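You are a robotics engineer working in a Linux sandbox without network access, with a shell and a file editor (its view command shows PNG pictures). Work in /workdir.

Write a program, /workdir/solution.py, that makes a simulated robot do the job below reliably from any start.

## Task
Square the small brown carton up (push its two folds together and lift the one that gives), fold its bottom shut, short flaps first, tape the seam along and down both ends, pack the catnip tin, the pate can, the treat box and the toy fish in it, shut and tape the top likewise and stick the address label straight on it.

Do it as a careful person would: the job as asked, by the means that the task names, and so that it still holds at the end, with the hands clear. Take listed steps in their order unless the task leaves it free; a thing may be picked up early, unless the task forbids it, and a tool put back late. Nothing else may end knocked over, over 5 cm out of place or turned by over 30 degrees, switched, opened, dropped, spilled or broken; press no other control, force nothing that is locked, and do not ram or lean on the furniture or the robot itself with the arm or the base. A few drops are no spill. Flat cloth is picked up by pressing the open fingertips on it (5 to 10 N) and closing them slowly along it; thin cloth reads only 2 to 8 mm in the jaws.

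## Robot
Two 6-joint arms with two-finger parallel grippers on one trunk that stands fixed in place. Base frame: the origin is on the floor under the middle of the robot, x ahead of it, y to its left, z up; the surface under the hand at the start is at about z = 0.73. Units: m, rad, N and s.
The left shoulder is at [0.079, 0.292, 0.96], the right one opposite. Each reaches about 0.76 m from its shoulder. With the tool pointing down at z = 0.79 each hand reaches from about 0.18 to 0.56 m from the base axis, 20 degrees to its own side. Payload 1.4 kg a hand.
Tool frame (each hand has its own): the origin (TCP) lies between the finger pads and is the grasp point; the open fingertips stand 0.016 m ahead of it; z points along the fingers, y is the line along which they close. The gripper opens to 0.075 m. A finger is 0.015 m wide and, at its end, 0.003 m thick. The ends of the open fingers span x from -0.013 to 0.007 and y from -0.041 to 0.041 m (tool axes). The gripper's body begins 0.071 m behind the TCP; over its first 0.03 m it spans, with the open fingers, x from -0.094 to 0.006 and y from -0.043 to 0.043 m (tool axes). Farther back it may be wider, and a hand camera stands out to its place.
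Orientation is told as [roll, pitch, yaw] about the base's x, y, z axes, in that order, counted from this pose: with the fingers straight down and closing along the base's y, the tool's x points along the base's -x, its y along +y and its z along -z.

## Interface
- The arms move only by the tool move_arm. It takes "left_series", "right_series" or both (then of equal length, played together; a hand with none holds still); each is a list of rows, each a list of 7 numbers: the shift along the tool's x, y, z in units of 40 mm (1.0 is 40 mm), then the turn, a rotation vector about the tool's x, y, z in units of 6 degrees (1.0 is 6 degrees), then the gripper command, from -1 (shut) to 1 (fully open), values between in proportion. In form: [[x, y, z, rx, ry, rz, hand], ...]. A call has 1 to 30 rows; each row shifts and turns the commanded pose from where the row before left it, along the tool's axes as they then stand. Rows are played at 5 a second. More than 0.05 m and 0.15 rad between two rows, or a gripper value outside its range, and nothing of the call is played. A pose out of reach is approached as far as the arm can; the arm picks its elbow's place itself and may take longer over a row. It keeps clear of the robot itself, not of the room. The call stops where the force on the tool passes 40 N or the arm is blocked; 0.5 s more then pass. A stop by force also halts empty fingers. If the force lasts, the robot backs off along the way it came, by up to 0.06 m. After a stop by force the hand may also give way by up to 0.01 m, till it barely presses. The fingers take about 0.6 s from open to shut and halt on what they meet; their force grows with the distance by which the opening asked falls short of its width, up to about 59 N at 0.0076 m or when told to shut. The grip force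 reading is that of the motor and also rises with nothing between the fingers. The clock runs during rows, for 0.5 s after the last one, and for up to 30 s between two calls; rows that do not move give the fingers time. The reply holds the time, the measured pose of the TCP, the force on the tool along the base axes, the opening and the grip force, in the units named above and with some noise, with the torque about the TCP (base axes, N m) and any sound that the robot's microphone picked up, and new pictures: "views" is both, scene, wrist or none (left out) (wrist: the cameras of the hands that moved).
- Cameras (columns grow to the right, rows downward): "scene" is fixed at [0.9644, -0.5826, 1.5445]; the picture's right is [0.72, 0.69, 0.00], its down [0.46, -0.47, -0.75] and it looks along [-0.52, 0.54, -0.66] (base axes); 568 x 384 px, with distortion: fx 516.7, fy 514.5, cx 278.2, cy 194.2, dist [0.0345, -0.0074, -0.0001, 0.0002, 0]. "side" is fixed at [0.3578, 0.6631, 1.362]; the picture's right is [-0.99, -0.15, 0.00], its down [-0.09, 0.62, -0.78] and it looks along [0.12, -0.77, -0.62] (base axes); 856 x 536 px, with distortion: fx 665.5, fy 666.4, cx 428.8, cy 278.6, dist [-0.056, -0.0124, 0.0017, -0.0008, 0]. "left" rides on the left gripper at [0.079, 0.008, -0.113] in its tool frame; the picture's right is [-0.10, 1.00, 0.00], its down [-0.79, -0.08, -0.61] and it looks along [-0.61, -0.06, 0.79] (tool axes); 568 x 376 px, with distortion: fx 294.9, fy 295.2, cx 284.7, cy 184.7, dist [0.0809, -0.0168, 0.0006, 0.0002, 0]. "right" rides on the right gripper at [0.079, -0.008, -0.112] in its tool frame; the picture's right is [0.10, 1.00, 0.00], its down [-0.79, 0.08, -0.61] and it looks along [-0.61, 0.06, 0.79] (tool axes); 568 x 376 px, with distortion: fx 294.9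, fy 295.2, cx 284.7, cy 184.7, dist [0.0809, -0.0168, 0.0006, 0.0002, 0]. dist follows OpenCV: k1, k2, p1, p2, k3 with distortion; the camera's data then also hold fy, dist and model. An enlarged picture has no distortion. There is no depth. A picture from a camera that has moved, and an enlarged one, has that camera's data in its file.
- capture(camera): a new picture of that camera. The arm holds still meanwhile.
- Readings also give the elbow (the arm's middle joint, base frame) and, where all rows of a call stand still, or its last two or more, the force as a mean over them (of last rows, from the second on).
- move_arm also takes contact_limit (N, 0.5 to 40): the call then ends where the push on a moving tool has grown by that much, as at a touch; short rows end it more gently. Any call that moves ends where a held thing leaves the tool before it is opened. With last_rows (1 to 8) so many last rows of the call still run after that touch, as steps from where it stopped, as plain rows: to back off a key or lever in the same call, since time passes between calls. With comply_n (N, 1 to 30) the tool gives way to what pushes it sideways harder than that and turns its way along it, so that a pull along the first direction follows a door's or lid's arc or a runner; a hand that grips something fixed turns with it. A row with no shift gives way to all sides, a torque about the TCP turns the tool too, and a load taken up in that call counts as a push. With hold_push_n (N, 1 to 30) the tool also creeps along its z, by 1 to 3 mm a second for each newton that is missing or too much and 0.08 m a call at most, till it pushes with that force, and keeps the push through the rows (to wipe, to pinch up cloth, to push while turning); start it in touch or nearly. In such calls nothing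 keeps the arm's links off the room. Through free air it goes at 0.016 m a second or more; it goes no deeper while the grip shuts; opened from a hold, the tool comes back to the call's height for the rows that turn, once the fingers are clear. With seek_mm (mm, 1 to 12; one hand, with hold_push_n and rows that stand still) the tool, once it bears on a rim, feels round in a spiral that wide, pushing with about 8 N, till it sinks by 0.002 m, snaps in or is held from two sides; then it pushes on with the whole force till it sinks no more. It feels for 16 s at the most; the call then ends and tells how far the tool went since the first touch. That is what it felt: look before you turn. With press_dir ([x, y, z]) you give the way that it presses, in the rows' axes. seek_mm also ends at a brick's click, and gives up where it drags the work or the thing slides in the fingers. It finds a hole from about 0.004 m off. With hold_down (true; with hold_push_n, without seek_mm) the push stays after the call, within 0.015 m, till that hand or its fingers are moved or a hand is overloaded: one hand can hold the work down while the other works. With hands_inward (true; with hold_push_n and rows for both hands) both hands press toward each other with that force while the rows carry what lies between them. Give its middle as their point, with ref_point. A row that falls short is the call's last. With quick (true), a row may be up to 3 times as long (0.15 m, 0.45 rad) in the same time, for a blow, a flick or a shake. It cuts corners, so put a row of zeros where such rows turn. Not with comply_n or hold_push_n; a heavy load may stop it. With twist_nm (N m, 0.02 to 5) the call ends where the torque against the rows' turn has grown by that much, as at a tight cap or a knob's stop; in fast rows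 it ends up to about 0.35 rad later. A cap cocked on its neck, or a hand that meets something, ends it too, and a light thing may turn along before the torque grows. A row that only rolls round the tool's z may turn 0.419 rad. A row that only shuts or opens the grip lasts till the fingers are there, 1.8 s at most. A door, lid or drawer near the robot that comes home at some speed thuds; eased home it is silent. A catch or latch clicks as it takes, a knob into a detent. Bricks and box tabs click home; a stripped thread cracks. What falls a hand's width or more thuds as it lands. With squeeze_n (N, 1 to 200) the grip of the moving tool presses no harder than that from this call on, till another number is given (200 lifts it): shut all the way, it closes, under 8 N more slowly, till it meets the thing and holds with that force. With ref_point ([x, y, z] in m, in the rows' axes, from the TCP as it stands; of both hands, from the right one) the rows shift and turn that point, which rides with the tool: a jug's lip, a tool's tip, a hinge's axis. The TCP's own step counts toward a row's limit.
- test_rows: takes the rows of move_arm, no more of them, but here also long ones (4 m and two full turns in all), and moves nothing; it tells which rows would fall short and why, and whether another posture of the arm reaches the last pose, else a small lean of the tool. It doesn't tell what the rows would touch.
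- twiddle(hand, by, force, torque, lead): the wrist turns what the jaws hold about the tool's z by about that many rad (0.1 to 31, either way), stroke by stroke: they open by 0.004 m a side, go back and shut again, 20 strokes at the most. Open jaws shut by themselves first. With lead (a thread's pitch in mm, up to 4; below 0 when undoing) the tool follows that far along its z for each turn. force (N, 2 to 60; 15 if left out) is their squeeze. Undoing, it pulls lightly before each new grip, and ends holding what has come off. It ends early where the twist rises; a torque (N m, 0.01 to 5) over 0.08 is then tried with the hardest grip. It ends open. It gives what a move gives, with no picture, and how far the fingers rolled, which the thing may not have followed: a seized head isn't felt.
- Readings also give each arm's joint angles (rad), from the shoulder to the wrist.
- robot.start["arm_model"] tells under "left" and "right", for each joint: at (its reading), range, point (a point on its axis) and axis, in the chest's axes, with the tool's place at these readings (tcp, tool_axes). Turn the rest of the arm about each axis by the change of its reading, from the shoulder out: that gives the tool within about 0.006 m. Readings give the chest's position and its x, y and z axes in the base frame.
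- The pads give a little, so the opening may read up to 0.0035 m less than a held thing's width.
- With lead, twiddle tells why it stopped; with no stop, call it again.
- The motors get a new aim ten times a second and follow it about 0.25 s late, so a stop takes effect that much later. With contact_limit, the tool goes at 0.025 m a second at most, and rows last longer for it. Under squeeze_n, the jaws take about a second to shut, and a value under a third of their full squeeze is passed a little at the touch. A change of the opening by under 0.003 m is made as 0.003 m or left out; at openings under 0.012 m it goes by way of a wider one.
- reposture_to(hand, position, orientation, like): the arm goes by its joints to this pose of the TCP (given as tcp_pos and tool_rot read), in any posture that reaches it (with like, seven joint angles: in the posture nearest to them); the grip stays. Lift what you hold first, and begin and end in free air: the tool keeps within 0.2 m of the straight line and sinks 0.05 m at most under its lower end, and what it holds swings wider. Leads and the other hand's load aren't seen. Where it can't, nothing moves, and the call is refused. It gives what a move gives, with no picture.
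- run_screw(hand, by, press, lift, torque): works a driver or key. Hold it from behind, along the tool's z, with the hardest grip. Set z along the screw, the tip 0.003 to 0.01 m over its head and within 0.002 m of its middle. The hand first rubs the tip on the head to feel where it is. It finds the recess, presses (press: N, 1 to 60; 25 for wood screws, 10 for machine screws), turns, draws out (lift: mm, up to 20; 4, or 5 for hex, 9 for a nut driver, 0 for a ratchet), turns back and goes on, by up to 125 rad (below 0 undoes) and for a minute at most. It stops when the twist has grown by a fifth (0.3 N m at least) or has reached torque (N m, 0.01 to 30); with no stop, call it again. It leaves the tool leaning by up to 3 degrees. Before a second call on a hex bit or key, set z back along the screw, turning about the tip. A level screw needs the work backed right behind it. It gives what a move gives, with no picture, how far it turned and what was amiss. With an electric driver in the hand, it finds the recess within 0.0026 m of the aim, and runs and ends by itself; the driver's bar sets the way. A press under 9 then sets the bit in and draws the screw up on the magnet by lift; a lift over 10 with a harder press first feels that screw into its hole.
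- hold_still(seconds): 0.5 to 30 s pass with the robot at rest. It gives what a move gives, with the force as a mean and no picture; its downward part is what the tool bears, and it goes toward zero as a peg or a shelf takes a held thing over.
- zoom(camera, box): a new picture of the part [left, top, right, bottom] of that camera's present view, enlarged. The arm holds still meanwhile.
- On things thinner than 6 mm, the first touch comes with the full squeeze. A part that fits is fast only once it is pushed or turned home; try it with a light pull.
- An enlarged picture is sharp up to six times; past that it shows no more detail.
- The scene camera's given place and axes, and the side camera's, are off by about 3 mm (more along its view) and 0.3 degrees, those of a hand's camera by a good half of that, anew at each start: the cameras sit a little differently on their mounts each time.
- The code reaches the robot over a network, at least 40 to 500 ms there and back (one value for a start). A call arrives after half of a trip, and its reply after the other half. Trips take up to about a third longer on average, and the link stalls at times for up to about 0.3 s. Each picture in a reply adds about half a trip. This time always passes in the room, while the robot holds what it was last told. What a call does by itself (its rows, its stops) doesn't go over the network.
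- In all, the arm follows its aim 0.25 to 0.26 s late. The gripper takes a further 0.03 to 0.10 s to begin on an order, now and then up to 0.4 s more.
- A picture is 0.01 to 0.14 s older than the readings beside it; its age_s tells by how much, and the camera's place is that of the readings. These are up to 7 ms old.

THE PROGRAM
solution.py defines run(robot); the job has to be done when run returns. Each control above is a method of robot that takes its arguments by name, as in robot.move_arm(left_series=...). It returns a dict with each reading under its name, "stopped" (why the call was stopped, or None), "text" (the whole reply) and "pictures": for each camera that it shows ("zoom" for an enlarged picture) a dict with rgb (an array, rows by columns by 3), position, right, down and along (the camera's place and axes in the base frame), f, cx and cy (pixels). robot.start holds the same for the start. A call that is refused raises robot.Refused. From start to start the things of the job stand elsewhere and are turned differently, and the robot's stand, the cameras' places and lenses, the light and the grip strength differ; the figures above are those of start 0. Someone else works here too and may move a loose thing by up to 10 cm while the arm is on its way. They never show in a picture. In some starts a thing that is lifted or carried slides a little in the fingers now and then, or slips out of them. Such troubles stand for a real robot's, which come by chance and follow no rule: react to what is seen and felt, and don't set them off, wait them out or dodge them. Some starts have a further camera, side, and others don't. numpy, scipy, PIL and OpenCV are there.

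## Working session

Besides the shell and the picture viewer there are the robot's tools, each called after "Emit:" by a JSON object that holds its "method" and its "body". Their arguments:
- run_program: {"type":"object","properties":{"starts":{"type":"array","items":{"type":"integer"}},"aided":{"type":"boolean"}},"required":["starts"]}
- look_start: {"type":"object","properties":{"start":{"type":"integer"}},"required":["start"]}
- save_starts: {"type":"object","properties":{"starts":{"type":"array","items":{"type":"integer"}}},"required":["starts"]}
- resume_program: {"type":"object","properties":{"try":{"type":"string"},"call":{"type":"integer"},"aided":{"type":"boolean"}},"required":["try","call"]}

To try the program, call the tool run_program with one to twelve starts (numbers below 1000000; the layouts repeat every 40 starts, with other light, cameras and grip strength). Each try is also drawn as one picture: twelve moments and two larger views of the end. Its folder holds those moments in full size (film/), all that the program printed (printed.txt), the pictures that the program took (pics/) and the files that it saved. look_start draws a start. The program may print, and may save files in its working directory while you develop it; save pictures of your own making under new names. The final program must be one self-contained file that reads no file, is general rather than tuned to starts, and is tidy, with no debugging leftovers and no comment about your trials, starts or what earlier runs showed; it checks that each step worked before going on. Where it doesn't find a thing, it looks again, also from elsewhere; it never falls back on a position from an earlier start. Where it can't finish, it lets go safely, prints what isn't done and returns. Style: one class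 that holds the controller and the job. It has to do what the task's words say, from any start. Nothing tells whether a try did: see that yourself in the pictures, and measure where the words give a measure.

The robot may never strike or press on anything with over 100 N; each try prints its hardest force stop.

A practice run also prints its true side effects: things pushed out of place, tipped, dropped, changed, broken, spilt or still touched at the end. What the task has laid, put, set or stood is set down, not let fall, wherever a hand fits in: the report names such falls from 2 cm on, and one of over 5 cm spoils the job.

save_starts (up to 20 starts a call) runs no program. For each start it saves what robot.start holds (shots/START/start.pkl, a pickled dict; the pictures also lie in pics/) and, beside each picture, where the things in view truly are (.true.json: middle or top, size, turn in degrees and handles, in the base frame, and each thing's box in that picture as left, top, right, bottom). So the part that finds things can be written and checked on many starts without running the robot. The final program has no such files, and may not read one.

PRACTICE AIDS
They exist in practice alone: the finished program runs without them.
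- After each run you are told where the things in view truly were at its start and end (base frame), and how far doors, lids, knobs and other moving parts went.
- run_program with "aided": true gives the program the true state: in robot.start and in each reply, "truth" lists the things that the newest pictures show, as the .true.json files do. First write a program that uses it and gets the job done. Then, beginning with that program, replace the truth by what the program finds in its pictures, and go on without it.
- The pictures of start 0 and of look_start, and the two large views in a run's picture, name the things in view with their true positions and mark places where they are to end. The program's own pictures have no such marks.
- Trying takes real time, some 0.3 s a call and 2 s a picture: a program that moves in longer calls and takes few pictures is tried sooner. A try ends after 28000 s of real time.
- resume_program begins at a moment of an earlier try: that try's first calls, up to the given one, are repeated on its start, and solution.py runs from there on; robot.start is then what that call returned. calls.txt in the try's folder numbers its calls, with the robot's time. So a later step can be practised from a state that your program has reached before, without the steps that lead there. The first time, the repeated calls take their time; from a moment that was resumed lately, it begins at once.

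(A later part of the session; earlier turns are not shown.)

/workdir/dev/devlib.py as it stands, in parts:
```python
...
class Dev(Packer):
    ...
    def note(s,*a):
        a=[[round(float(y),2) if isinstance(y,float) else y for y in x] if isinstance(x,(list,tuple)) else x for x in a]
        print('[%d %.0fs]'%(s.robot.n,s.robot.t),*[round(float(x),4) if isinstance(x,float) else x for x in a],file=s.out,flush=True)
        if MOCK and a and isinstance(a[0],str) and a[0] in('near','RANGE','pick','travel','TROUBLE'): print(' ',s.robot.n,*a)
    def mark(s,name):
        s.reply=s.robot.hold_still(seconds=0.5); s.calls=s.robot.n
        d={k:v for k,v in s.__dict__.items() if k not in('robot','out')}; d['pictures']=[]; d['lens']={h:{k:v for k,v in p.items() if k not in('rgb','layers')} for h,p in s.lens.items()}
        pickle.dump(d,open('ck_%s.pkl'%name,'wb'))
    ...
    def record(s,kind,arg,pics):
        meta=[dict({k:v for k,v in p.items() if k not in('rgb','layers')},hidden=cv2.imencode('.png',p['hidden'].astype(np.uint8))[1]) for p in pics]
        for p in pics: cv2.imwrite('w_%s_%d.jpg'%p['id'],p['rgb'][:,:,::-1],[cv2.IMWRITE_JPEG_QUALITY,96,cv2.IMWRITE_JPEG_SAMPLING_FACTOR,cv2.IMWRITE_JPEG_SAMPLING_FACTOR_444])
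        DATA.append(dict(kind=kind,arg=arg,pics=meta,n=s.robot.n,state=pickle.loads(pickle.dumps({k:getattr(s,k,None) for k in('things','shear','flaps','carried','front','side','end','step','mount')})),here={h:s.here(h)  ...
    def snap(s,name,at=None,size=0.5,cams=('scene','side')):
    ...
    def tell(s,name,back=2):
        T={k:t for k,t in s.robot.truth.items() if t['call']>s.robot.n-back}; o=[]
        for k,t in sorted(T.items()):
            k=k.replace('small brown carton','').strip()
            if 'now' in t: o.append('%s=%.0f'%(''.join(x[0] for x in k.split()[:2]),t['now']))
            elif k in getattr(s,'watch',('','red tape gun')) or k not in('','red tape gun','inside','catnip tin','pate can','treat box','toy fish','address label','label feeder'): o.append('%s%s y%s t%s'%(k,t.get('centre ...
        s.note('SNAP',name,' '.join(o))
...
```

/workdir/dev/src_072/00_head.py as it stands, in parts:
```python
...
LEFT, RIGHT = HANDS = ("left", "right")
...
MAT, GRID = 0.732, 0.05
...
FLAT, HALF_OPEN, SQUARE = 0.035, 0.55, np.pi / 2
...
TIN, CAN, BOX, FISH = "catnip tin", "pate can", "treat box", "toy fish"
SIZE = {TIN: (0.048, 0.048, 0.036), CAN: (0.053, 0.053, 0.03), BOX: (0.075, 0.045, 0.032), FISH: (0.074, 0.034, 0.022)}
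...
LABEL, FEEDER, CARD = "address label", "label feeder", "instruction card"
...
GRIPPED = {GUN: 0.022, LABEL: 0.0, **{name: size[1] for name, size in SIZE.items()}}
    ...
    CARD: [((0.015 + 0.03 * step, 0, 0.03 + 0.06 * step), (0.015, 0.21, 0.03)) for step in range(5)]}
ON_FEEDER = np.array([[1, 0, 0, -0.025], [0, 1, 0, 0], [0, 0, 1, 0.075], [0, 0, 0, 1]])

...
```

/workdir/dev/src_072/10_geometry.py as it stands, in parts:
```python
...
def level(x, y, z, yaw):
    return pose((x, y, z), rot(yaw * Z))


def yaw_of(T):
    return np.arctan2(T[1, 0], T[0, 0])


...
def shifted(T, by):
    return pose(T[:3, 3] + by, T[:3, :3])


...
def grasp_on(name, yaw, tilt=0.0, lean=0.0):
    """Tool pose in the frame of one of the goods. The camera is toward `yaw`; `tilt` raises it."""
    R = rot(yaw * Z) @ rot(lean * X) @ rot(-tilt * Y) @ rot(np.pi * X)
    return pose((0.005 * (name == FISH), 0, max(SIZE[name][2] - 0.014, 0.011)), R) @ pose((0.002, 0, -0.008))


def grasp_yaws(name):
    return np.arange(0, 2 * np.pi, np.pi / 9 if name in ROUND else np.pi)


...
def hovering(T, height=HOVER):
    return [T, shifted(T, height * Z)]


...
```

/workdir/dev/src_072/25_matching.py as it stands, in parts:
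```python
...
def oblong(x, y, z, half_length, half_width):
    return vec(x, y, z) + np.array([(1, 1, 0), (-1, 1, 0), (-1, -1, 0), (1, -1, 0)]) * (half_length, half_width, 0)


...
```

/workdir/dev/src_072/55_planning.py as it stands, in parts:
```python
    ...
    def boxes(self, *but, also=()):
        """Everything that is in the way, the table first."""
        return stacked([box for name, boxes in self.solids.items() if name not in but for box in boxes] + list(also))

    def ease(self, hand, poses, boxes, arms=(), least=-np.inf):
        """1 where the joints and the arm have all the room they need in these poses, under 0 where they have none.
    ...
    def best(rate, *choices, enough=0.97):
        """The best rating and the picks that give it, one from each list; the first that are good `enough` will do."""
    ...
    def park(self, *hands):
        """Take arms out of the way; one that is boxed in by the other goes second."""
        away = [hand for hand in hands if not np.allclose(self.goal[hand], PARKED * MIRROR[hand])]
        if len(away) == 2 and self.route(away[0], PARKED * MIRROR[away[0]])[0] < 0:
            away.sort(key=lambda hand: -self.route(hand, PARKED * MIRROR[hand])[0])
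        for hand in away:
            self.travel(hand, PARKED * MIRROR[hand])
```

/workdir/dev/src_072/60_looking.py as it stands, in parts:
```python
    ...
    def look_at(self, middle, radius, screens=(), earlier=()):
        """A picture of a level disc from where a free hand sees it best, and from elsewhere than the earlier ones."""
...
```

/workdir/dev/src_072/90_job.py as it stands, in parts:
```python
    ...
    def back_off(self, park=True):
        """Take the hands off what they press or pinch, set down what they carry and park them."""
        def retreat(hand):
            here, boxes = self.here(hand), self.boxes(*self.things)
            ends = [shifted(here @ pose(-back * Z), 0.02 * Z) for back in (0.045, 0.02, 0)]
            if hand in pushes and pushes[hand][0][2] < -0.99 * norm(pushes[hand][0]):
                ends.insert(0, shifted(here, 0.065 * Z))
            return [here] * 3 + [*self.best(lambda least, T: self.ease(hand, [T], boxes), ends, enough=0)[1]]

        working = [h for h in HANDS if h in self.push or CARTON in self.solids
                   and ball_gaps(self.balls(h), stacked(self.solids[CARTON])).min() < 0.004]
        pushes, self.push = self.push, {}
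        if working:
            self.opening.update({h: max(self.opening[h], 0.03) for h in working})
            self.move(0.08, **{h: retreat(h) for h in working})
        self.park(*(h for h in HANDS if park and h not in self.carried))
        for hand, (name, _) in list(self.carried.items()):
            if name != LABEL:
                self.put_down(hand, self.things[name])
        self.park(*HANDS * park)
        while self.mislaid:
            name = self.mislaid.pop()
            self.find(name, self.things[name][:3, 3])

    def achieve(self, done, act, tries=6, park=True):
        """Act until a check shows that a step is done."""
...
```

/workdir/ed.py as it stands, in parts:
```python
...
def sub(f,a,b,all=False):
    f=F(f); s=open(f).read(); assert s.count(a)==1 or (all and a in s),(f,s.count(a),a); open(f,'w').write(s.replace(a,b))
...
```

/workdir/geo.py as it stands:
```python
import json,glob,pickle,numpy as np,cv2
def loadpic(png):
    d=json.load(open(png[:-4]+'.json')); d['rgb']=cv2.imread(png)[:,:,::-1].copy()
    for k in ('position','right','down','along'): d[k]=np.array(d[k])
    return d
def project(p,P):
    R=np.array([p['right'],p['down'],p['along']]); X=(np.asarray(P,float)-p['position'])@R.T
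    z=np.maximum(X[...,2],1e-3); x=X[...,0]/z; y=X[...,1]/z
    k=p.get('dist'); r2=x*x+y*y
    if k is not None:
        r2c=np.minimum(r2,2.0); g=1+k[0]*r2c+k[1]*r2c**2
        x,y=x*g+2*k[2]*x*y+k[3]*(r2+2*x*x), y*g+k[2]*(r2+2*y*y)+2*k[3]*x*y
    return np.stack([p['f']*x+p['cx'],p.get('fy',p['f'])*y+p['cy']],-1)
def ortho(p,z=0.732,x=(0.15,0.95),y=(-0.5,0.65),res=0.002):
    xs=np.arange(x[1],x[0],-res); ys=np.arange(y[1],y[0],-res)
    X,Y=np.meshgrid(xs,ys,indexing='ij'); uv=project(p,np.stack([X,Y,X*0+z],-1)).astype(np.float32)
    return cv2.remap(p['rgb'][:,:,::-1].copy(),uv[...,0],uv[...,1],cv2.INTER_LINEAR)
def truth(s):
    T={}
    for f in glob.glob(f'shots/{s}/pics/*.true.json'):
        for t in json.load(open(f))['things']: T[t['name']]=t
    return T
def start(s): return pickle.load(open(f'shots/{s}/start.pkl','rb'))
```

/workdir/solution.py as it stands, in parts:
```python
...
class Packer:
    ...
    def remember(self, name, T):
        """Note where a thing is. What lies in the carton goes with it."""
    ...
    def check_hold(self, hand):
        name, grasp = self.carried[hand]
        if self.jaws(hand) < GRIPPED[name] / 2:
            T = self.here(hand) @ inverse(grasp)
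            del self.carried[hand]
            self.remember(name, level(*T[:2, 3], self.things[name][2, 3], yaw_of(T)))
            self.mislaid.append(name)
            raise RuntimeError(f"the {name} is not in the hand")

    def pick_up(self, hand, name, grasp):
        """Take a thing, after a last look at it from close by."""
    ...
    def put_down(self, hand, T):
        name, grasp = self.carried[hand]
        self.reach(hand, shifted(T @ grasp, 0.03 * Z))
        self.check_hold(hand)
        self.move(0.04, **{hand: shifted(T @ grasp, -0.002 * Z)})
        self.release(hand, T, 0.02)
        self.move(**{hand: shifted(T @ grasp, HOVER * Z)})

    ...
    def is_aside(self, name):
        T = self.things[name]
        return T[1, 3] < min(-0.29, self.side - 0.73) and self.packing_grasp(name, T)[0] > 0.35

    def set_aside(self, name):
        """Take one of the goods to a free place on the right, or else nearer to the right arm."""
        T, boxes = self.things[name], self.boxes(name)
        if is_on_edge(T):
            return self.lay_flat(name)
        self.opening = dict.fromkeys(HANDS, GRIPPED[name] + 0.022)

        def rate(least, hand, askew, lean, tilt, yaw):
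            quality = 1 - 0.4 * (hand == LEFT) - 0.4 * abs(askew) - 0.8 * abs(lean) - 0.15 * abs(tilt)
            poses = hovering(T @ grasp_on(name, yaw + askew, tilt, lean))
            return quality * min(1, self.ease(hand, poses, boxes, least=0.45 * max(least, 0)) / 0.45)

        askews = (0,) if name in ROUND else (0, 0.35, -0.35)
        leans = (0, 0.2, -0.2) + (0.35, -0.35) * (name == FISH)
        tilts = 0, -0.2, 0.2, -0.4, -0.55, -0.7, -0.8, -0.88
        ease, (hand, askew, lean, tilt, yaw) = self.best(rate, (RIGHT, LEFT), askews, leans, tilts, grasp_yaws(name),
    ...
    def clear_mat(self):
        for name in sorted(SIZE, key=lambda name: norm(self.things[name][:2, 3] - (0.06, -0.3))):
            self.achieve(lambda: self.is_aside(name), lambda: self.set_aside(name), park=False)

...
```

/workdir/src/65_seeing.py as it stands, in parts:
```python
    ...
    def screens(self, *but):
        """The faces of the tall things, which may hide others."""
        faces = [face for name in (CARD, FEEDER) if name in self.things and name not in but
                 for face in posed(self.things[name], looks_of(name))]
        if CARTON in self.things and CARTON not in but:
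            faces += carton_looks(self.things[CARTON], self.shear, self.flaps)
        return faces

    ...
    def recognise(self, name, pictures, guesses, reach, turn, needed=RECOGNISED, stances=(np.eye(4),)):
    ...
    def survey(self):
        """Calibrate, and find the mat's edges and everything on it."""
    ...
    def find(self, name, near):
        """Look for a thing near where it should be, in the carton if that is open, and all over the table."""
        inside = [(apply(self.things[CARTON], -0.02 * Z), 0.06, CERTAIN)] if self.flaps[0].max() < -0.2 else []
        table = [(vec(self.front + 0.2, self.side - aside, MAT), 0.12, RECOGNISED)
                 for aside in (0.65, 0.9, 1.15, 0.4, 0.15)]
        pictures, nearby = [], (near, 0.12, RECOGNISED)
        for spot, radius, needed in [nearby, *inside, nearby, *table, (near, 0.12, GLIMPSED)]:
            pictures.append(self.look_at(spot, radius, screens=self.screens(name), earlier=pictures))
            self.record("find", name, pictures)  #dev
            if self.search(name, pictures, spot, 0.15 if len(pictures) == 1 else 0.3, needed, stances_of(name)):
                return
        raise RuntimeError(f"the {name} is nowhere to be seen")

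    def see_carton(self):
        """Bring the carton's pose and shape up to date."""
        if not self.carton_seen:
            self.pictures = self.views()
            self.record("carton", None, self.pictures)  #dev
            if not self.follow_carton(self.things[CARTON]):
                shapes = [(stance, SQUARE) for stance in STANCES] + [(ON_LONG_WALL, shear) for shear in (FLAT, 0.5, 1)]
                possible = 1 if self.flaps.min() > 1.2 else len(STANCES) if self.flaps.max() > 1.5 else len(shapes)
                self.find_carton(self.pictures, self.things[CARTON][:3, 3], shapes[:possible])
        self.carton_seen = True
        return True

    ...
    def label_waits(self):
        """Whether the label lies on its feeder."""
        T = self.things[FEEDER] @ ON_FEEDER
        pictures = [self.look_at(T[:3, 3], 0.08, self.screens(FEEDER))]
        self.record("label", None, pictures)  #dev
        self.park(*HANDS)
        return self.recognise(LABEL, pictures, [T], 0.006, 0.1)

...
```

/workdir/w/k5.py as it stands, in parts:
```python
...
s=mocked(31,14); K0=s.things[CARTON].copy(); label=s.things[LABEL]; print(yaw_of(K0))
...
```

```bash
cd /workdir && cat dev/e40.py; cat build.py; cat dev/devlib.py | cut -c1-260; cat mockall.sh; cat ed.py
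```

```text
def experiment(s):
    s.watch=tuple(SIZE); s.step=0
    s.survey(); s.step=1; s.clear_mat(); s.step=2; s.mark('2')
    rng=np.random.default_rng(int(abs(s.robot.start['left_tcp_pos'][1])*1e4))
    for name in (CAN,BOX,TIN):
        T=s.things[name]; s.opening[RIGHT]=GRIPPED[name]+.022; boxes=s.boxes(name); others=s.boxes('table',name); top=-9
        for i in range(1500):
            yaw=rng.choice(grasp_yaws(name)); sg=rng.choice((1,-1)); G=grasp_on(name,yaw,sg*rng.uniform(.5,.9))
            R=rot(rng.uniform(0,6.3)*Z)@rot(sg*SQUARE*Y)@rot(-yaw*Z); P=pose((rng.uniform(.33,.56),rng.uniform(-.6,-.2),MAT+SIZE[name][0]/2),R)
            if ball_gaps(np.array([[*P[:3,3],.06]]),others).min()<0: continue
            e=s.ease(RIGHT,hovering(T@G)+hovering(P@G),boxes,least=top)
            if e>top: top,best=e,(G,P)
            if top>.4: break
        s.note('setup',name,top,best[1][:3,3],best[1][:3,2])
        if top<0: continue
        try:
            s.pick_up(RIGHT,name,best[0]); s.put_down(RIGHT,best[1]); s.snap('put',best[1][:3,3],.3,('scene',)); s.park(RIGHT)
            if not MOCK: s.remember(name,level(*best[1][:2,3]+.03,MAT,0))
            s.find(name,s.things[name][:3,3])
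        except RuntimeError as e: s.note('setup failed',str(e)); s.back_off()
        s.achieve(lambda: not is_on_edge(s.things[name]), lambda: s.set_aside(name), tries=3, park=False); s.snap('after',best[1][:3,3],.3,('scene',))
        s.achieve(lambda: s.is_aside(name), lambda: s.set_aside(name), tries=3, park=False)
"""build.py [experiment.py [checkpoint.pkl]]: no argument builds the final program."""
import sys,glob,base64,zlib,pickle
src=''.join(open(f).read() for f in sorted(glob.glob('/workdir/src/*.py')))
if len(sys.argv)==1:
    src=''.join(l for l in src.splitlines(True) if not l.rstrip().endswith('#dev'))
else:
    st=''
    if len(sys.argv)>2:
        b=open(sys.argv[2],'rb').read(); st=base64.b64encode(zlib.compress(b)).decode(); print('resume at call',pickle.loads(b)['calls'])
    src+=open('/workdir/dev/devlib.py').read()+open('/workdir/dev/draw.py').read()+open(sys.argv[1]).read()+'\nSTATE=%r\n'%st
open('/workdir/solution.py','w').write(src); compile(src,'solution.py','exec')


import pickle, base64, zlib, traceback
np.set_printoptions(precision=3, suppress=True, linewidth=220)
import os; MOCK=os.getcwd().startswith('/tmp/mock')
PATIENCE=7; Trouble=RuntimeError; NOISE=float(os.environ.get("NOISE",0)); RNG=np.random.default_rng(int(os.environ.get("SEED",0))+sum(map(ord,os.getcwd())))
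DATA=[]; QUIET=False
class Tap:
    """Counts calls, logs them, keeps the newest truth."""
    def __init__(s, robot): s.r=robot; s.start=robot.start; s.Refused=robot.Refused; s.n=0; s.truth={}; s.log=[]; s.owner=None; s.t=0; s.shots=dict.fromkeys(HANDS,0); s.cartons={}
    def __getattr__(s, name):
        def f(**k):
            r=getattr(s.r,name)(**k); s.n+=1; s.t=r.get('time',s.t)
            if r.get('pictures'):
                for t in r.get('truth') or []: s.truth[t['name']]=dict(t,call=s.n)
                for h in HANDS: s.shots[h]+=h in r['pictures']
                C={t['name'].replace('small brown carton','').strip():t for t in r.get('truth') or []}
                if sum(k.endswith(('flap','wall')) for k in C)>=4: s.cartons,s.carton_call=C,s.n
            o=s.owner
            if 'time' in r: s.log.append(dict(n=s.n,r={a:b for a,b in r.items() if a not in('pictures','truth')},cmd=dict(o.command),goal=dict(o.goal),drift=dict(o.drift),moved=[h for h in HANDS if h+'_series' in k]))
            odd=[l for l in r.get('text','').split('\n') if not l.startswith(('time','stops so far','left_','right_','chest','left joints allow','right joints allow','heard: rip')) and 'of its own' not in l and l.strip()]
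            if odd and name!='capture': o.note('TEXT',' | '.join(odd)[:400])
            return r
        return f
class Dev(Packer):
    def __init__(s, robot):
        s.out=open('notes.txt','w'); tap=Tap(robot); tap.owner=s
        if STATE:
            s.__dict__.update(pickle.loads(zlib.decompress(base64.b64decode(STATE)))); s.robot=tap; tap.n=s.calls; s.reply=s.reply if MOCK else robot.start
        else: Packer.__init__(s,tap)
    def note(s,*a):
        a=[[round(float(y),2) if isinstance(y,float) else y for y in x] if isinstance(x,(list,tuple)) else x for x in a]
        print('[%d %.0fs]'%(s.robot.n,s.robot.t),*[round(float(x),4) if isinstance(x,float) else x for x in a],file=s.out,flush=True)
        if MOCK and a and isinstance(a[0],str) and a[0] in('near','RANGE','pick','travel','TROUBLE'): print(' ',s.robot.n,*a)
    def mark(s,name):
        s.reply=s.robot.hold_still(seconds=0.5); s.calls=s.robot.n
        d={k:v for k,v in s.__dict__.items() if k not in('robot','out')}; d['pictures']=[]; d['lens']={h:{k:v for k,v in p.items() if k not in('rgb','layers')} for h,p in s.lens.items()}
        pickle.dump(d,open('ck_%s.pkl'%name,'wb'))
    def w(s,*p): return vec(*p)+s.off
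    def record(s,kind,arg,pics):
        meta=[dict({k:v for k,v in p.items() if k not in('rgb','layers')},hidden=cv2.imencode('.png',p['hidden'].astype(np.uint8))[1]) for p in pics]
        for p in pics: cv2.imwrite('w_%s_%d.jpg'%p['id'],p['rgb'][:,:,::-1],[cv2.IMWRITE_JPEG_QUALITY,96,cv2.IMWRITE_JPEG_SAMPLING_FACTOR,cv2.IMWRITE_JPEG_SAMPLING_FACTOR_444])
        DATA.append(dict(kind=kind,arg=arg,pics=meta,n=s.robot.n,state=pickle.loads(pickle.dumps({k:getattr(s,k,None) for k in('things','shear','flaps','carried','front','side','end','step','mount')})),here={h:s.here(h) for h in HANDS}))
    def snap(s,name,at=None,size=0.5,cams=('scene','side')):
        cams=[c for c in (cams if len(cams)>1 else ('side','scene')) if c in s.robot.start['pictures']][:len(cams)]
        for c in cams:
            if at is None: p=s.robot.capture(camera=c)['pictures'][c]
            else:
                if not hasattr(s,'fixed'): s.fixed={}
                if c not in s.fixed:
                    p=s.robot.capture(camera=c)['pictures'][c]; s.fixed[c]=dict(p,pose=stated_pose(p),rgb=None,shape=p['rgb'].shape)
                p=s.fixed[c]; u,v=project(p,vec(*at)); H,W=p['shape'][:2]; r=min(W/2,p['f']*size/2/np.linalg.norm(p['pose'][:3,3]-at))
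                u=np.clip(u,r,W-r); v=np.clip(v,r*H/W,H-r*H/W)
                p=s.robot.zoom(camera=c,box=[int(u-r),int(v-r*H/W),int(u+r),int(v+r*H/W)])['pictures']['zoom']
            cv2.imwrite('s%04d_%s_%s.jpg'%(s.robot.n,name,c),p['rgb'][:,:,::-1])
        s.tell(name,len(cams))
    def tell(s,name,back=2):
        T={k:t for k,t in s.robot.truth.items() if t['call']>s.robot.n-back}; o=[]
        for k,t in sorted(T.items()):
            k=k.replace('small brown carton','').strip()
            if 'now' in t: o.append('%s=%.0f'%(''.join(x[0] for x in k.split()[:2]),t['now']))
            elif k in getattr(s,'watch',('','red tape gun')) or k not in('','red tape gun','inside','catnip tin','pate can','treat box','toy fish','address label','label feeder'): o.append('%s%s y%s t%s'%(k,t.get('centre'),t.get('yaw'),t.get('tilt')))
        s.note('SNAP',name,' '.join(o))
    def jaws(s,h): return .05 if MOCK else Packer.jaws(s,h)
    def here(s,h): return s.aim(h) if MOCK else Packer.here(s,h)
    def troubled(s,c):
        s.note('TROUBLE',c,' < '.join(x.split()[-1] for x in re.findall(r'line \d+, in \w+',traceback.format_exc())[::-1])); s.snap('trouble',(.45,.05,.85),.8,('scene',))
        s.troubles=getattr(s,'troubles',0)+('not where it was' not in c and 'not in the hand' not in c)
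        if s.troubles>=PATIENCE: raise KeyError('too much trouble')
    def send(s,tracks,*a,**o):
        W={}
        for h in tracks:
            q=min(tracks[h],key=joint_margin)
            if joint_margin(q)<0: s.note('RANGE',h,q.round(2))
        if MOCK and hasattr(s,'solids'):
            for i in range(len(next(iter(tracks.values())))):
                A={h:s.balls(h,tracks[h][i] if h in tracks else None) for h in HANDS}
                W['arms']=min(W.get('arms',1),gap_between(*A.values()))
                for h in tracks:
                    for k,b in s.solids.items():
                        if k!='carton': W[h+' '+k]=min(W.get(h+' '+k,1),ball_gaps(A[h][12:HAND_BALLS] if k=='table' or k in GRIPPED or s.label_hold else A[h],stacked(b)).min())
            W={k:round(v*1000) for k,v in W.items() if v<.001}
            if W: s.note('near',W)
        return Packer.send(s,tracks,*a,**o)
    def keep(s,name,p): pickle.dump(p,open('p_%s.pkl'%name,'wb')); return p
    def err(s,name,*hands):
        for h in hands:
            A,B=s.here(h),s.aim(h); s.note(name,h,'tip',apply(A,TIP*Z),'err mm',((apply(A,TIP*Z)-apply(B,TIP*Z))*1000).round(1),'deg',np.degrees(rotvec(A[:3,:3]@B[:3,:3].T)).round(1),'F',s.reply[h+'_contact_force'],'open',s.reply[h+'_opening'])
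def run(robot):
    s=Truthful(robot)
    try: experiment(s)
    except Exception:
        s.note('FAIL',' < '.join(re.findall(r'line \d+, in \w+',traceback.format_exc())[::-1]),traceback.format_exc().strip().split('\n')[-1]); s.err('end',*HANDS); s.snap('end',(.45,.05,.85),.8)
        if MOCK: print(traceback.format_exc()[-900:])
    s.note('END'); pickle.dump(s.robot.log,open('log.pkl','wb')); pickle.dump(DATA,open('data.pkl','wb'))
def truths(s,since,key=None):
    get=lambda:{k.replace('small brown carton','').strip():t for k,t in s.robot.truth.items() if t['call']>since}
    if (key not in get()) if key else sum(k.endswith(('flap','wall')) for k in get())<4: s.robot.capture(camera='scene')
    return get()
def carton_truth(s,T):
    th=[t['now'] if k!='back wall' else 180-t['now'] for k,t in T.items() if k.endswith('wall')]; th=np.radians(th[0] if th else 90); c,n,t=np.cos(th),np.sin(th),.00175
    W=dict(front=vec(0,0,0),left=vec(.105-.075*c+t*n,.075*n+t*(1+c),0),right=vec(-.105-.075*c-t*n,.075*n+t*(1-c),0),back=vec(-.15*c,.15*n+2*t,0)); m=sum(W.values())/4; P=[];Q=[]
    for k,e in T.items():
        a=(k or 'front wall').split()
        if a[-1]=='wall': P.append(W[a[0]]-m); Q.append(e['centre'])
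        if a[-1]=='flap': P.append(W[a[0]]-m+Z*(1 if a[1]=='top' else -1)*(.0507 if a[0] in('front','back') else .047)); Q.append(e['pivot'])
    P,Q=np.array(P),np.array(Q); R=Rotation.align_vectors(Q-Q.mean(0),P-P.mean(0))[0].as_matrix()
    K=pose(s.w(*(Q.mean(0)-R@P.mean(0))),R); A={k.replace('small brown carton ',''):t for k,t in s.robot.truth.items()}
    F=np.radians([[A.get('%s %s flap'%(a,e),{}).get('now',0) for a in ('front','left','back','right')] for e in ('top','bottom')])
    if s.end=='bottom': K,F=K@pose(R=rot(np.pi*Y)),F[::-1,[0,3,2,1]]
    else: th=np.pi-th; F[1]=np.pi/2
    old=s.things.get(CARTON,pose(R=np.stack([-Y,Z,-X],1)))
    if (K[2,1]<0 if th<.3 else np.trace(K[:3,:2].T@old[:3,:2])<0): K,F=K@level(0,0,0,np.pi),np.roll(F,2,axis=1)
    return K,th,F
def thing_truth(s,name,t):
    yaw=np.radians(t['yaw'])
    if name==GUN: return level(*s.w(*t['handles'][0]),yaw)
    if name==FEEDER: return level(*s.w(*t['centre']),yaw+np.pi/2)@inverse(ON_FEEDER)
    old=yaw_of(s.things[name]) if name in s.things else 0
    return level(*s.w(*t['centre'][:2],t['foot_top_z'][0]),old if name in ROUND else yaw if name==FISH else old+wrap(yaw+np.pi/2-old,np.pi))
KEY={GUN:'red tape gun',FEEDER:LABEL}
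class Truthful(Dev):
    """perception drives; in aided runs it is compared with the truth and overruled where it is far off"""
    def attempt(s,f,*a):
        n=s.robot.n
        if MOCK: return None
        if 'truth' not in s.robot.start: return f(s,*a) and None
        try: f(s,*a)
        except Trouble as e: s.note('BAD',str(e))
        return n
    def check(s,name,n):
        if n is None: return
        k=KEY.get(name,name); T=truths(s,n,k)
        if k not in T: return s.note('no truth',name)
        G=thing_truth(s,name,T[k]); P=s.things.get(name,np.eye(4)); d,a=apart(G,P); bad=d>.006 or a>.1
        for r in DATA:
            if r['n']>n: r.setdefault('truth',{}).setdefault(name,G)
        if bad or d>.003 or a>.04: s.note('BAD' if bad else 'off',name,((P-G)[:3,3]*1000).round(),round(np.degrees(a),1),'tilt',T[k]['tilt'])
        if bad:
            s.remember(name,G)
            if name==FEEDER: s.remember(LABEL,G@ON_FEEDER)
    def check_carton(s,n):
        if n is None: return
        if not MOCK and s.robot.carton_call<getattr(s,'touched',0): return s.note('no truth')
        K,th,F=carton_truth(s,truths(s,n) if MOCK else s.robot.cartons); P=s.things.get(CARTON,np.eye(4)); d,a=apart(K,P); e=max(d/.006,a/.05,abs(th-s.shear)/.09,abs(F-s.flaps)[0].max()/.14*(K[2,2]>.5))
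        for r in DATA:
            if r['n']>n: r.setdefault('truth',{}).setdefault(CARTON,(K,th,F))
        if e>.5: s.note('BAD' if e>1 else 'off','carton',K[:3,3],'yaw %.0f up %.2f shear %.0f'%(np.degrees(yaw_of(K)),K[2,2],np.degrees(th)),np.degrees(F).round().astype(int).ravel())
        if e>1: s.shear,s.flaps=th,F; s.remember(CARTON,K)
        s.carton_seen=True
    def park(s,*hands):
        if MOCK or 'truth' not in s.robot.start: return Dev.park(s,*hands)
        for h in hands:
            if not MOCK and 'truth' in s.robot.start and CARTON in s.things and np.linalg.norm(s.aim(h)[:3,3]-s.things[CARTON][:3,3])<.33 and s.step>1:
                s.touched=s.robot.n-4; s.robot.capture(camera='scene')
            Dev.park(s,h)
    def survey(s):
        s.end='bottom'; s.off=np.zeros(3)
        if MOCK:
            s.turn_joints(left=PARKED,right=PARKED*MIRROR[RIGHT]); s.opening={h:0. for h in HANDS}; s.lens={h:s.look(h) for h in HANDS}; n=0; L=s.robot.start['layout']; s.front,s.side=L['front'],L['side']; s.remember(CARD,L['card']); s.solids['table']=[(pose((
        else: n=s.attempt(Dev.survey)
        if n is None: return
        if not MOCK: s.off=np.median([s.things[k][:3,3]-s.robot.truth[k]['centre'] for k in SIZE if k in s.things],0)*(1,1,0); s.note('offset',s.off,s.grid_shift)
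        for name in (FEEDER,GUN,*SIZE): s.check(name,n)
        s.gun_home=s.things[GUN]; s.check_carton(n)
    def see(s,name,hand): s.check(name,s.attempt(Dev.see,name,hand))
    def find(s,name,near):
        if s.gun_home is None: return Dev.find(s,name,near)
        s.check(name,s.attempt(Dev.find,name,near))
    def see_carton(s):
        if not s.carton_seen:
            if MOCK: s.park(*[h for h in HANDS if h not in s.carried])
            s.check_carton(s.attempt(Dev.see_carton))
        s.carton_seen=True; return True
    def see_packed(s,name): return s.see_carton() and s.is_packed(name) if MOCK else Dev.see_packed(s,name)
    def gun_slide(s): return 0 if MOCK else Dev.gun_slide(s)
    def see_tape(s):
        return MOCK or Dev.see_tape(s) or 'truth' in s.robot.start and s.robot.truth['small brown carton front %s flap'%s.end]['now']>85 and not s.note('BAD tape')
    def label_waits(s): return not s.label_laid if MOCK else Dev.label_waits(s)
    def see_label(s):
        if MOCK: s.see_carton(); return s.things[LABEL][2,3]>.82
        return Dev.see_label(s)
#!/bin/sh
# mockall.sh layouts...: problems of the kinematic smoke test
echo "$@" | tr ' ' '\n' | OMP_NUM_THREADS=1 OPENBLAS_NUM_THREADS=1 xargs -P2 -I{} sh -c 'timeout 250 python3 -u mock.py {} > /tmp/mock_{}.txt 2>&1'
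for n in "$@"; do awk -v n=$n '/^[a-z_]+$/{s=$0} /TROUBLE|RANGE|near|room -/{ $1=""; if(!seen[$0]++ && c[s]++<2) print n, s, $0} /^mock ok/{ok=1} END{if(!ok) print n, s, "unfinished"}' /tmp/mock_$n.txt; done | sed 's/np.float64//g; s/ require <.*//' | cut -c1-130
"""from ed import *: sub(file, old, new), cut(file, from_text, to_text, new)"""
import glob
def F(f): return f if '/' in f else glob.glob('/workdir/src/%s*.py'%f)[0]
def sub(f,a,b,all=False):
    f=F(f); s=open(f).read(); assert s.count(a)==1 or (all and a in s),(f,s.count(a),a); open(f,'w').write(s.replace(a,b))
def cut(f,a,b,new):
    f=F(f); s=open(f).read(); i=s.index(a); j=s.index(b,i+1) if b else len(s); open(f,'w').write(s[:i]+new+s[j:])
```

```bash
cd /workdir && grep -n "mislaid\|self.find(" src/*.py | cut -c1-160; python3 - <<'EOF'
from ed import *
sub('65','''        """Look for a thing near where it should be, in the carton if that is open, and all over the table."""
        inside =''','''        """Look for a thing under the place where it last was, in the carton if that is open, and all over the table."""
        if name in SIZE and self.see_on_feeder(name, near):
            return
        near = np.r_[near[:2], MAT]
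        inside =''')
sub('65','''    def see_carton(self):
''','''    def see_on_feeder(self, name, near):
        """Whether one of the goods has come down from this place onto the feeder. It takes two views to tell."""
        top, pictures = shifted(self.things[FEEDER], FEEDER_HEIGHT * Z), []
        if near[2] < top[2, 3] - 0.01 or norm((near - top[:3, 3])[:2]) > 0.2:
            return False
        for _ in range(2):
            pictures.append(self.look_at(top[:3, 3], 0.09, self.screens(FEEDER), pictures))
        self.record("feeder", name, pictures)  #dev
        guesses = [top @ level(x, y, 0, SQUARE * turn) for x in (-0.035, 0.03) for y in (-0.03, 0.03) for turn in range(4)]
        return self.recognise(name, pictures, guesses, 0.03, SQUARE / 2)

    def see_carton(self):
''')
sub('65','''        guesses = [top @ level(x, y, 0, SQUARE * turn) for x in (-0.035, 0.03) for y in (-0.03, 0.03) for turn in range(4)]
''','''        guesses = [top @ level(*spot, SQUARE * turn) for spot in oblong(0, 0, 0, 0.03, 0.03) for turn in range(4)]
''')
sub('00','''ON_FEEDER = np.array([[1, 0, 0, -0.025], [0, 1, 0, 0], [0, 0, 1, 0.075], [0, 0, 0, 1]])''','''FEEDER_HEIGHT = 0.075
ON_FEEDER = np.array([[1, 0, 0, -0.025], [0, 1, 0, 0], [0, 0, 1, FEEDER_HEIGHT], [0, 0, 0, 1]])''')
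sub('70','self.mislaid.append(name)','self.mislaid.append((name, T[:3, 3]))')
sub('90','''            name = self.mislaid.pop()
            self.find(name, self.things[name][:3, 3])
''','''            self.find(*self.mislaid.pop())
''')
sub('70','''        self.opening = dict.fromkeys(HANDS, GRIPPED[name] + 0.022)

        def rate(least, hand, askew''','''        self.opening, around = dict.fromkeys(HANDS, GRIPPED[name] + 0.022), boxes
        if T[2, 3] > MAT + FEEDER_HEIGHT / 2:
            sunk = [(shifted(part, -0.025 * Z), half) for part, half in self.solids[FEEDER] + self.solids[LABEL]]
            around = self.boxes(name, FEEDER, LABEL, also=sunk)

        def rate(least, hand, askew''')
sub('70','self.ease(hand, poses, boxes, least=0.45 * max(least, 0))','self.ease(hand, poses, around, least=0.45 * max(least, 0))')
EOF
cat > dev/e41.py <<'EOF'
def experiment(s):
    s.watch=(*SIZE,'address label'); s.step=0
    s.survey(); s.step=1
    top=shifted(s.things[FEEDER],FEEDER_HEIGHT*Z)
    for name in SIZE:
        T=s.things[name]; s.note('EMPTY',name,MOCK or s.see_on_feeder(name,top[:3,3])); s.remember(name,T)
    s.clear_mat(); s.step=2; s.mark('2')
    rng=np.random.default_rng(int(abs(s.robot.start['left_tcp_pos'][1])*1e4))
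    for name in (FISH,CAN,BOX,TIN):
        T=s.things[name]; s.opening[RIGHT]=GRIPPED[name]+.022; boxes=s.boxes(name,FEEDER,LABEL); hi=-9
        spot=rng.uniform(-.04,.04,2)
        for i in range(600):
            G=grasp_on(name,rng.choice(grasp_yaws(name)),rng.uniform(-.7,.3)); P=top@level(*spot,.002,rng.uniform(0,6.3))
            e=min(s.ease(RIGHT,hovering(T@G),s.boxes(name),least=hi),s.ease(RIGHT,hovering(P@G),boxes,least=hi))
            if e>hi: hi,best=e,(G,P)
            if hi>.3: break
        s.note('setup',name,hi,best[1][:3,3],np.degrees(yaw_of(best[1])))
        if hi<0: continue
        try:
            s.pick_up(RIGHT,name,best[0]); s.put_down(RIGHT,best[1]); s.park(RIGHT); s.snap('put',best[1][:3,3],.3,('scene',))
            if not MOCK: s.remember(name,level(*best[1][:2,3]+.03,MAT,0))
            s.find(name,best[1][:3,3]+.03)
        except RuntimeError as e: s.note('setup failed',str(e)); s.back_off()
        s.achieve(lambda: s.is_aside(name), lambda: s.set_aside(name), tries=4, park=False); s.snap('after',best[1][:3,3],.5,('scene',))
    s.note('label',s.label_waits())
EOF
python3 build.py dev/e41.py && for n in 0 21; do timeout 250 python3 -u mock.py $n 2>&1 | cut -c1-150 | tail -22; done
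```

```text
src/50_control.py:19:        self.things, self.mislaid = {}, []
src/65_seeing.py:54:                self.find(name, middle)
src/65_seeing.py:63:            self.find(name, self.things[name][:3, 3])
src/65_seeing.py:127:            self.find(name, T[:3, 3])
src/70_goods.py:27:            self.mislaid.append(name)
src/70_goods.py:149:        self.find(name, foot)
src/70_goods.py:173:        self.find(name, self.things[name][:3, 3])
src/85_label.py:30:            self.find(FEEDER, self.things[FEEDER][:3, 3])
src/90_job.py:24:        while self.mislaid:
src/90_job.py:25:            name = self.mislaid.pop()
src/90_job.py:26:            self.find(name, self.things[name][:3, 3])
  3 pick catnip tin right 1.0 [0, 0, 0, 2.44]
  3 pick spot 1 [ 0.336 -0.46 ] 0
  13 pick pate can right 1.0 [0, 0, 0, 1.4]
  13 pick spot 0.59 [ 0.336 -0.37 ] 0
  23 pick treat box right 0.91 [0, 0, 0, 3.14]
  23 pick spot 0.61 [ 0.426 -0.46 ] -1.5
  33 pick toy fish right 0.73 [0.35, 0, -0.8, 3.14]
  33 pick spot 0.58 [ 0.336 -0.55 ] 0.5
  58 pick toy fish right 0.94 [0, 0, -0.4, 3.14]
  58 pick spot 0.59 [ 0.336 -0.55 ] 0
  81 pick pate can right 0.94 [0, 0, -0.4, 3.84]
  81 pick spot 0.58 [ 0.336 -0.37 ] -1
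  106 pick treat box right 0.97 [0, 0, 0.2, 3.14]
  106 pick spot 1 [ 0.456 -0.46 ] -1
  130 pick catnip tin right 0.92 [0, 0, -0.55, 1.05]
  130 pick spot 0.56 [ 0.426 -0.34 ] 1.5
mock ok 141 calls 279 s
  3 pick catnip tin right 1.0 [0, 0, 0, 1.75]
  3 pick spot 1 [ 0.376 -0.46 ] 0
  13 pick toy fish right 0.97 [0, 0, -0.2, 3.14]
  13 pick spot 0.78 [ 0.376 -0.37 ] 0
  23 pick pate can right 1.0 [0, 0, 0, 2.09]
  23 pick spot 0.59 [ 0.376 -0.55 ] 0
  33 pick treat box right 1.0 [0, 0, 0, 0.0]
  33 pick spot 0.64 [ 0.466 -0.46 ] -0.5
  58 pick pate can right 0.9 [0, 0, -0.7, 1.75]
  58 pick spot 0.58 [ 0.376 -0.55 ] 0.5
  81 pick treat box right 0.88 [0, 0, -0.8, 3.14]
  81 pick spot 0.72 [ 0.496 -0.46 ] 1
  105 pick catnip tin right 0.9 [0, 0, -0.7, 0.7]
  105 pick spot 0.56 [ 0.376 -0.46 ] -0.5
mock ok 116 calls 231 s
```

Emit:
{"method": "run_program", "body": {"starts": [80,11,20,34]}}

```text
start 80: the program ran to its end; ended at 509 s after 260 calls; force stops 0; side effects: none; picture: runs/074_start80/film.png
truly, at the start (base frame, m): small brown carton middle [0.46, 0.14, 0.734], turned -90.0 degrees; catnip tin middle [0.368, -0.196, 0.75], turned 91.0 degrees; small brown carton inside top [0.415, 0.14, 0.81], turned -90.0 degrees; pate can middle [0.418, -0.288, 0.747], turned -147.0 degrees; treat box middle [0.448, -0.195, 0.748], turned -87.0 degrees; toy fish middle [0.657, -0.101, 0.743], turned -46.0 degrees; address label middle [0.59, -0.24, 0.807], turned -90.0 degrees; small brown carton front bottom flap middle [0.371, 0.14, 0.734], turned to 0.0 degrees (shut 90.0, open 0.0); small brown carton left bottom flap middle [0.375, 0.17, 0.74], turned to 0.0 degrees (shut 90.0, open 0.0); small brown carton back bottom flap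 middle [0.371, -0.01, 0.743], turned to 0.0 degrees (shut 90.0, open 0.0); small brown carton left wall middle [0.46, 0.17, 0.74], turned to 2.0 degrees (shut 90.0, open 0.0); small brown carton back wall middle [0.46, -0.01, 0.743], turned to 178.0 degrees (shut 90.0, open 0.0); small brown carton left top flap middle [0.545, 0.17, 0.74], turned to 0.0 degrees (shut 90.0, open 0.0); small brown carton front top flap middle [0.549, 0.14, 0.734], turned to 0.0 degrees (shut 90.0, open 0.0); small brown carton back top flap middle [0.549, -0.01, 0.743], turned to 0.0 degrees (shut 90.0, open 0.0); small brown carton right top flap middle [0.545, -0.04, 0.736], turned to -0.0 degrees (shut 90.0, open 0.0)
truly, at the end (base frame, m): small brown carton middle [0.46, 0.14, 0.734], turned -90.0 degrees; catnip tin middle [0.338, -0.454, 0.748], turned 93.0 degrees; small brown carton inside top [0.415, 0.14, 0.81], turned -90.0 degrees; pate can middle [0.422, -0.452, 0.745], turned 177.0 degrees; treat box middle [0.364, -0.363, 0.746], turned -90.0 degrees; toy fish middle [0.327, -0.539, 0.741], turned 8.0 degrees; address label middle [0.59, -0.24, 0.807], turned -90.0 degrees
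truly, parts that move: small brown carton front bottom flap turns from 90 (shut) to 0 (open) degrees: 0 at the start, 0 to 0 on the way, 0 at the end; small brown carton left bottom flap turns from 90 (shut) to 0 (open) degrees: 0 at the start, 0 to 0 on the way, 0 at the end; small brown carton back bottom flap turns from 90 (shut) to 0 (open) degrees: 0 at the start, 0 to 0 on the way, 0 at the end; small brown carton left wall turns from 90 (shut) to 0 (open) degrees: 2 at the start, 2 to 2 on the way, 2 at the end; small brown carton back wall turns from 90 (shut) to 0 (open) degrees: 178 at the start, 178 to 178 on the way, 178 at the end; small brown carton left top flap turns from 90 (shut) to 0 (open) degrees: 0 at the start, 0 to 0 on the way, 0 at the end; small brown carton front top flap turns from 90 (shut) to 0 (open) degrees: 0 at the start, 0 to 0 on the way, 0 at the end; small brown carton back top flap turns from 90 (shut) to 0 (open) degrees: 0 at the start, 0 to 0 on the way, 0 at the end

start 11: the program ran to its end; ended at 713 s after 321 calls; force stops 0; side effects: none; picture: runs/074_start11/film.png
truly, at the start (base frame, m): small brown carton middle [0.406, 0.284, 0.734], turned -96.0 degrees; catnip tin middle [0.258, -0.005, 0.75], turned -66.0 degrees; small brown carton inside top [0.361, 0.289, 0.81], turned -96.0 degrees; pate can middle [0.335, -0.116, 0.747], turned 37.0 degrees; treat box middle [0.36, -0.029, 0.748], turned 93.0 degrees; toy fish middle [0.573, -0.02, 0.743], turned -96.0 degrees; address label middle [0.476, -0.157, 0.807], turned -102.0 degrees; small brown carton front bottom flap middle [0.317, 0.293, 0.734], turned to 0.0 degrees (shut 90.0, open 0.0); small brown carton left bottom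 flap middle [0.324, 0.323, 0.74], turned to 0.0 degrees (shut 90.0, open 0.0); small brown carton back bottom flap middle [0.301, 0.144, 0.743], turned to 0.0 degrees (shut 90.0, open 0.0); small brown carton left wall middle [0.409, 0.314, 0.74], turned to 2.0 degrees (shut 90.0, open 0.0); small brown carton back wall middle [0.389, 0.135, 0.743], turned to 178.0 degrees (shut 90.0, open 0.0); small brown carton left top flap middle [0.493, 0.304, 0.74], turned to 0.0 degrees (shut 90.0, open 0.0); small brown carton front top flap middle [0.494, 0.274, 0.734], turned to 0.0 degrees (shut 90.0, open 0.0); small brown carton back top flap middle [0.478, 0.125, 0.743], turned to 0.0 degrees (shut 90.0, open 0.0); label feeder middle [0.502, -0.163, 0.769], turned -102.0 degrees
truly, at the end (base frame, m): small brown carton middle [0.406, 0.284, 0.734], turned -96.0 degrees; catnip tin middle [0.344, -0.368, 0.748], turned -7.0 degrees; small brown carton inside top [0.361, 0.289, 0.81], turned -96.0 degrees; pate can middle [0.311, -0.454, 0.745], turned -15.0 degrees; treat box middle [0.432, -0.453, 0.746], turned 46.0 degrees; toy fish middle [0.343, -0.545, 0.741], turned 175.0 degrees; address label middle [0.476, -0.157, 0.807], turned -102.0 degrees
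truly, parts that move: small brown carton front bottom flap turns from 90 (shut) to 0 (open) degrees: 0 at the start, 0 to 0 on the way, 0 at the end; small brown carton left bottom flap turns from 90 (shut) to 0 (open) degrees: 0 at the start, 0 to 0 on the way, 0 at the end; small brown carton back bottom flap turns from 90 (shut) to 0 (open) degrees: 0 at the start, 0 to 0 on the way, 0 at the end; small brown carton left wall turns from 90 (shut) to 0 (open) degrees: 2 at the start, 2 to 2 on the way, 2 at the end; small brown carton back wall turns from 90 (shut) to 0 (open) degrees: 178 at the start, 178 to 178 on the way, 178 at the end; small brown carton left top flap turns from 90 (shut) to 0 (open) degrees: 0 at the start, 0 to 0 on the way, 0 at the end; small brown carton front top flap turns from 90 (shut) to 0 (open) degrees: 0 at the start, 0 to 0 on the way, 0 at the end; small brown carton back top flap turns from 90 (shut) to 0 (open) degrees: 0 at the start, 0 to 0 on the way, 0 at the end

start 20: the program ran to its end; ended at 520 s after 261 calls; force stops 0; side effects: none; picture: runs/074_start20/film.png
truly, at the start (base frame, m): small brown carton middle [0.301, 0.184, 0.734], turned -80.0 degrees; catnip tin middle [0.26, -0.151, 0.75], turned -131.0 degrees; small brown carton inside top [0.258, 0.176, 0.81], turned -80.0 degrees; pate can middle [0.26, -0.269, 0.747], turned 75.0 degrees; treat box middle [0.569, -0.071, 0.748], turned 145.0 degrees; toy fish middle [0.351, -0.153, 0.743], turned -139.0 degrees; address label middle [0.513, -0.205, 0.807], turned -112.0 degrees; small brown carton left wall middle [0.296, 0.213, 0.74], turned to 2.0 degrees (shut 90.0, open 0.0); small brown carton left top flap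 middle [0.38, 0.228, 0.74], turned to 0.0 degrees (shut 90.0, open 0.0); small brown carton front top flap middle [0.389, 0.199, 0.734], turned to 0.0 degrees (shut 90.0, open 0.0); small brown carton left bottom flap middle [0.213, 0.199, 0.74], turned to 0.0 degrees (shut 90.0, open 0.0); small brown carton front bottom flap middle [0.214, 0.168, 0.734], turned to 0.0 degrees (shut 90.0, open 0.0); small brown carton back wall middle [0.327, 0.036, 0.743], turned to 178.0 degrees (shut 90.0, open 0.0); small brown carton back top flap middle [0.415, 0.051, 0.743], turned to 0.0 degrees (shut 90.0, open 0.0); red tape gun middle [0.41, 0.392, 0.761], turned -2.0 degrees; small brown carton right wall middle [0.333, 0.006, 0.736], turned to 2.0 degrees (shut 90.0, open 0.0)
truly, at the end (base frame, m): small brown carton middle [0.301, 0.184, 0.734], turned -80.0 degrees; catnip tin middle [0.295, -0.449, 0.748], turned 159.0 degrees; small brown carton inside top [0.258, 0.176, 0.81], turned -80.0 degrees; pate can middle [0.387, -0.458, 0.745], turned -121.0 degrees; treat box middle [0.391, -0.543, 0.746], turned 100.0 degrees; toy fish middle [0.356, -0.366, 0.741], turned 172.0 degrees; address label middle [0.513, -0.205, 0.807], turned -112.0 degrees
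truly, parts that move: small brown carton left wall turns from 90 (shut) to 0 (open) degrees: 2 at the start, 2 to 2 on the way, 2 at the end; small brown carton left top flap turns from 90 (shut) to 0 (open) degrees: 0 at the start, 0 to 0 on the way, 0 at the end; small brown carton front top flap turns from 90 (shut) to 0 (open) degrees: 0 at the start, 0 to 0 on the way, 0 at the end; small brown carton left bottom flap turns from 90 (shut) to 0 (open) degrees: 0 at the start, 0 to 0 on the way, 0 at the end; small brown carton front bottom flap turns from 90 (shut) to 0 (open) degrees: 0 at the start, 0 to 0 on the way, 0 at the end; small brown carton back wall turns from 90 (shut) to 0 (open) degrees: 178 at the start, 178 to 178 on the way, 178 at the end; small brown carton back top flap turns from 90 (shut) to 0 (open) degrees: 0 at the start, 0 to 0 on the way, 0 at the end; small brown carton right wall turns from 90 (shut) to 0 (open) degrees: 2 at the start, 2 to 2 on the way, 2 at the end

start 34: the program ran to its end; ended at 473 s after 212 calls; force stops 0; side effects: none; picture: runs/074_start34/film.png
truly, at the start (base frame, m): small brown carton middle [0.345, 0.102, 0.734], turned -70.0 degrees; catnip tin middle [0.319, -0.245, 0.75], turned 113.0 degrees; small brown carton inside top [0.303, 0.087, 0.81], turned -70.0 degrees; pate can middle [0.317, -0.368, 0.747], turned -159.0 degrees; treat box middle [0.401, -0.243, 0.748], turned 14.0 degrees; toy fish middle [0.425, -0.336, 0.743], turned 177.0 degrees; address label middle [0.526, -0.238, 0.807], turned -96.0 degrees; small brown carton left wall middle [0.335, 0.13, 0.74], turned to 2.0 degrees (shut 90.0, open 0.0); small brown carton left bottom flap middle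 [0.255, 0.102, 0.74], turned to 0.0 degrees (shut 90.0, open 0.0); small brown carton front bottom flap middle [0.261, 0.072, 0.734], turned to 0.0 degrees (shut 90.0, open 0.0); small brown carton back wall middle [0.395, -0.039, 0.743], turned to 178.0 degrees (shut 90.0, open 0.0); small brown carton left top flap middle [0.415, 0.159, 0.74], turned to 0.0 degrees (shut 90.0, open 0.0); small brown carton back bottom flap middle [0.311, -0.069, 0.743], turned to 0.0 degrees (shut 90.0, open 0.0); small brown carton front top flap middle [0.429, 0.132, 0.734], turned to 0.0 degrees (shut 90.0, open 0.0); small brown carton right wall middle [0.405, -0.068, 0.736], turned to 2.0 degrees (shut 90.0, open 0.0); small brown carton right bottom flap middle [0.325, -0.096, 0.736], turned to -0.0 degrees (shut 90.0, open 0.0)
truly, at the end (base frame, m): small brown carton middle [0.345, 0.102, 0.734], turned -70.0 degrees; catnip tin middle [0.374, -0.454, 0.748], turned -171.0 degrees; small brown carton inside top [0.303, 0.087, 0.81], turned -70.0 degrees; pate can middle [0.285, -0.397, 0.746], turned -106.0 degrees; treat box middle [0.301, -0.569, 0.746], turned -46.0 degrees; toy fish middle [0.403, -0.544, 0.741], turned -162.0 degrees; address label middle [0.526, -0.238, 0.807], turned -96.0 degrees
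truly, parts that move: small brown carton left wall turns from 90 (shut) to 0 (open) degrees: 2 at the start, 2 to 2 on the way, 2 at the end; small brown carton left bottom flap turns from 90 (shut) to 0 (open) degrees: 0 at the start, 0 to 0 on the way, 0 at the end; small brown carton front bottom flap turns from 90 (shut) to 0 (open) degrees: 0 at the start, 0 to 0 on the way, 0 at the end; small brown carton back wall turns from 90 (shut) to 0 (open) degrees: 178 at the start, 178 to 178 on the way, 178 at the end; small brown carton left top flap turns from 90 (shut) to 0 (open) degrees: 0 at the start, 0 to 0 on the way, 0 at the end; small brown carton back bottom flap turns from 90 (shut) to 0 (open) degrees: 0 at the start, 0 to 0 on the way, 0 at the end; small brown carton front top flap turns from 90 (shut) to 0 (open) degrees: 0 at the start, 0 to 0 on the way, 0 at the end; small brown carton right wall turns from 90 (shut) to 0 (open) degrees: 2 at the start, 2 to 2 on the way, 2 at the end
```

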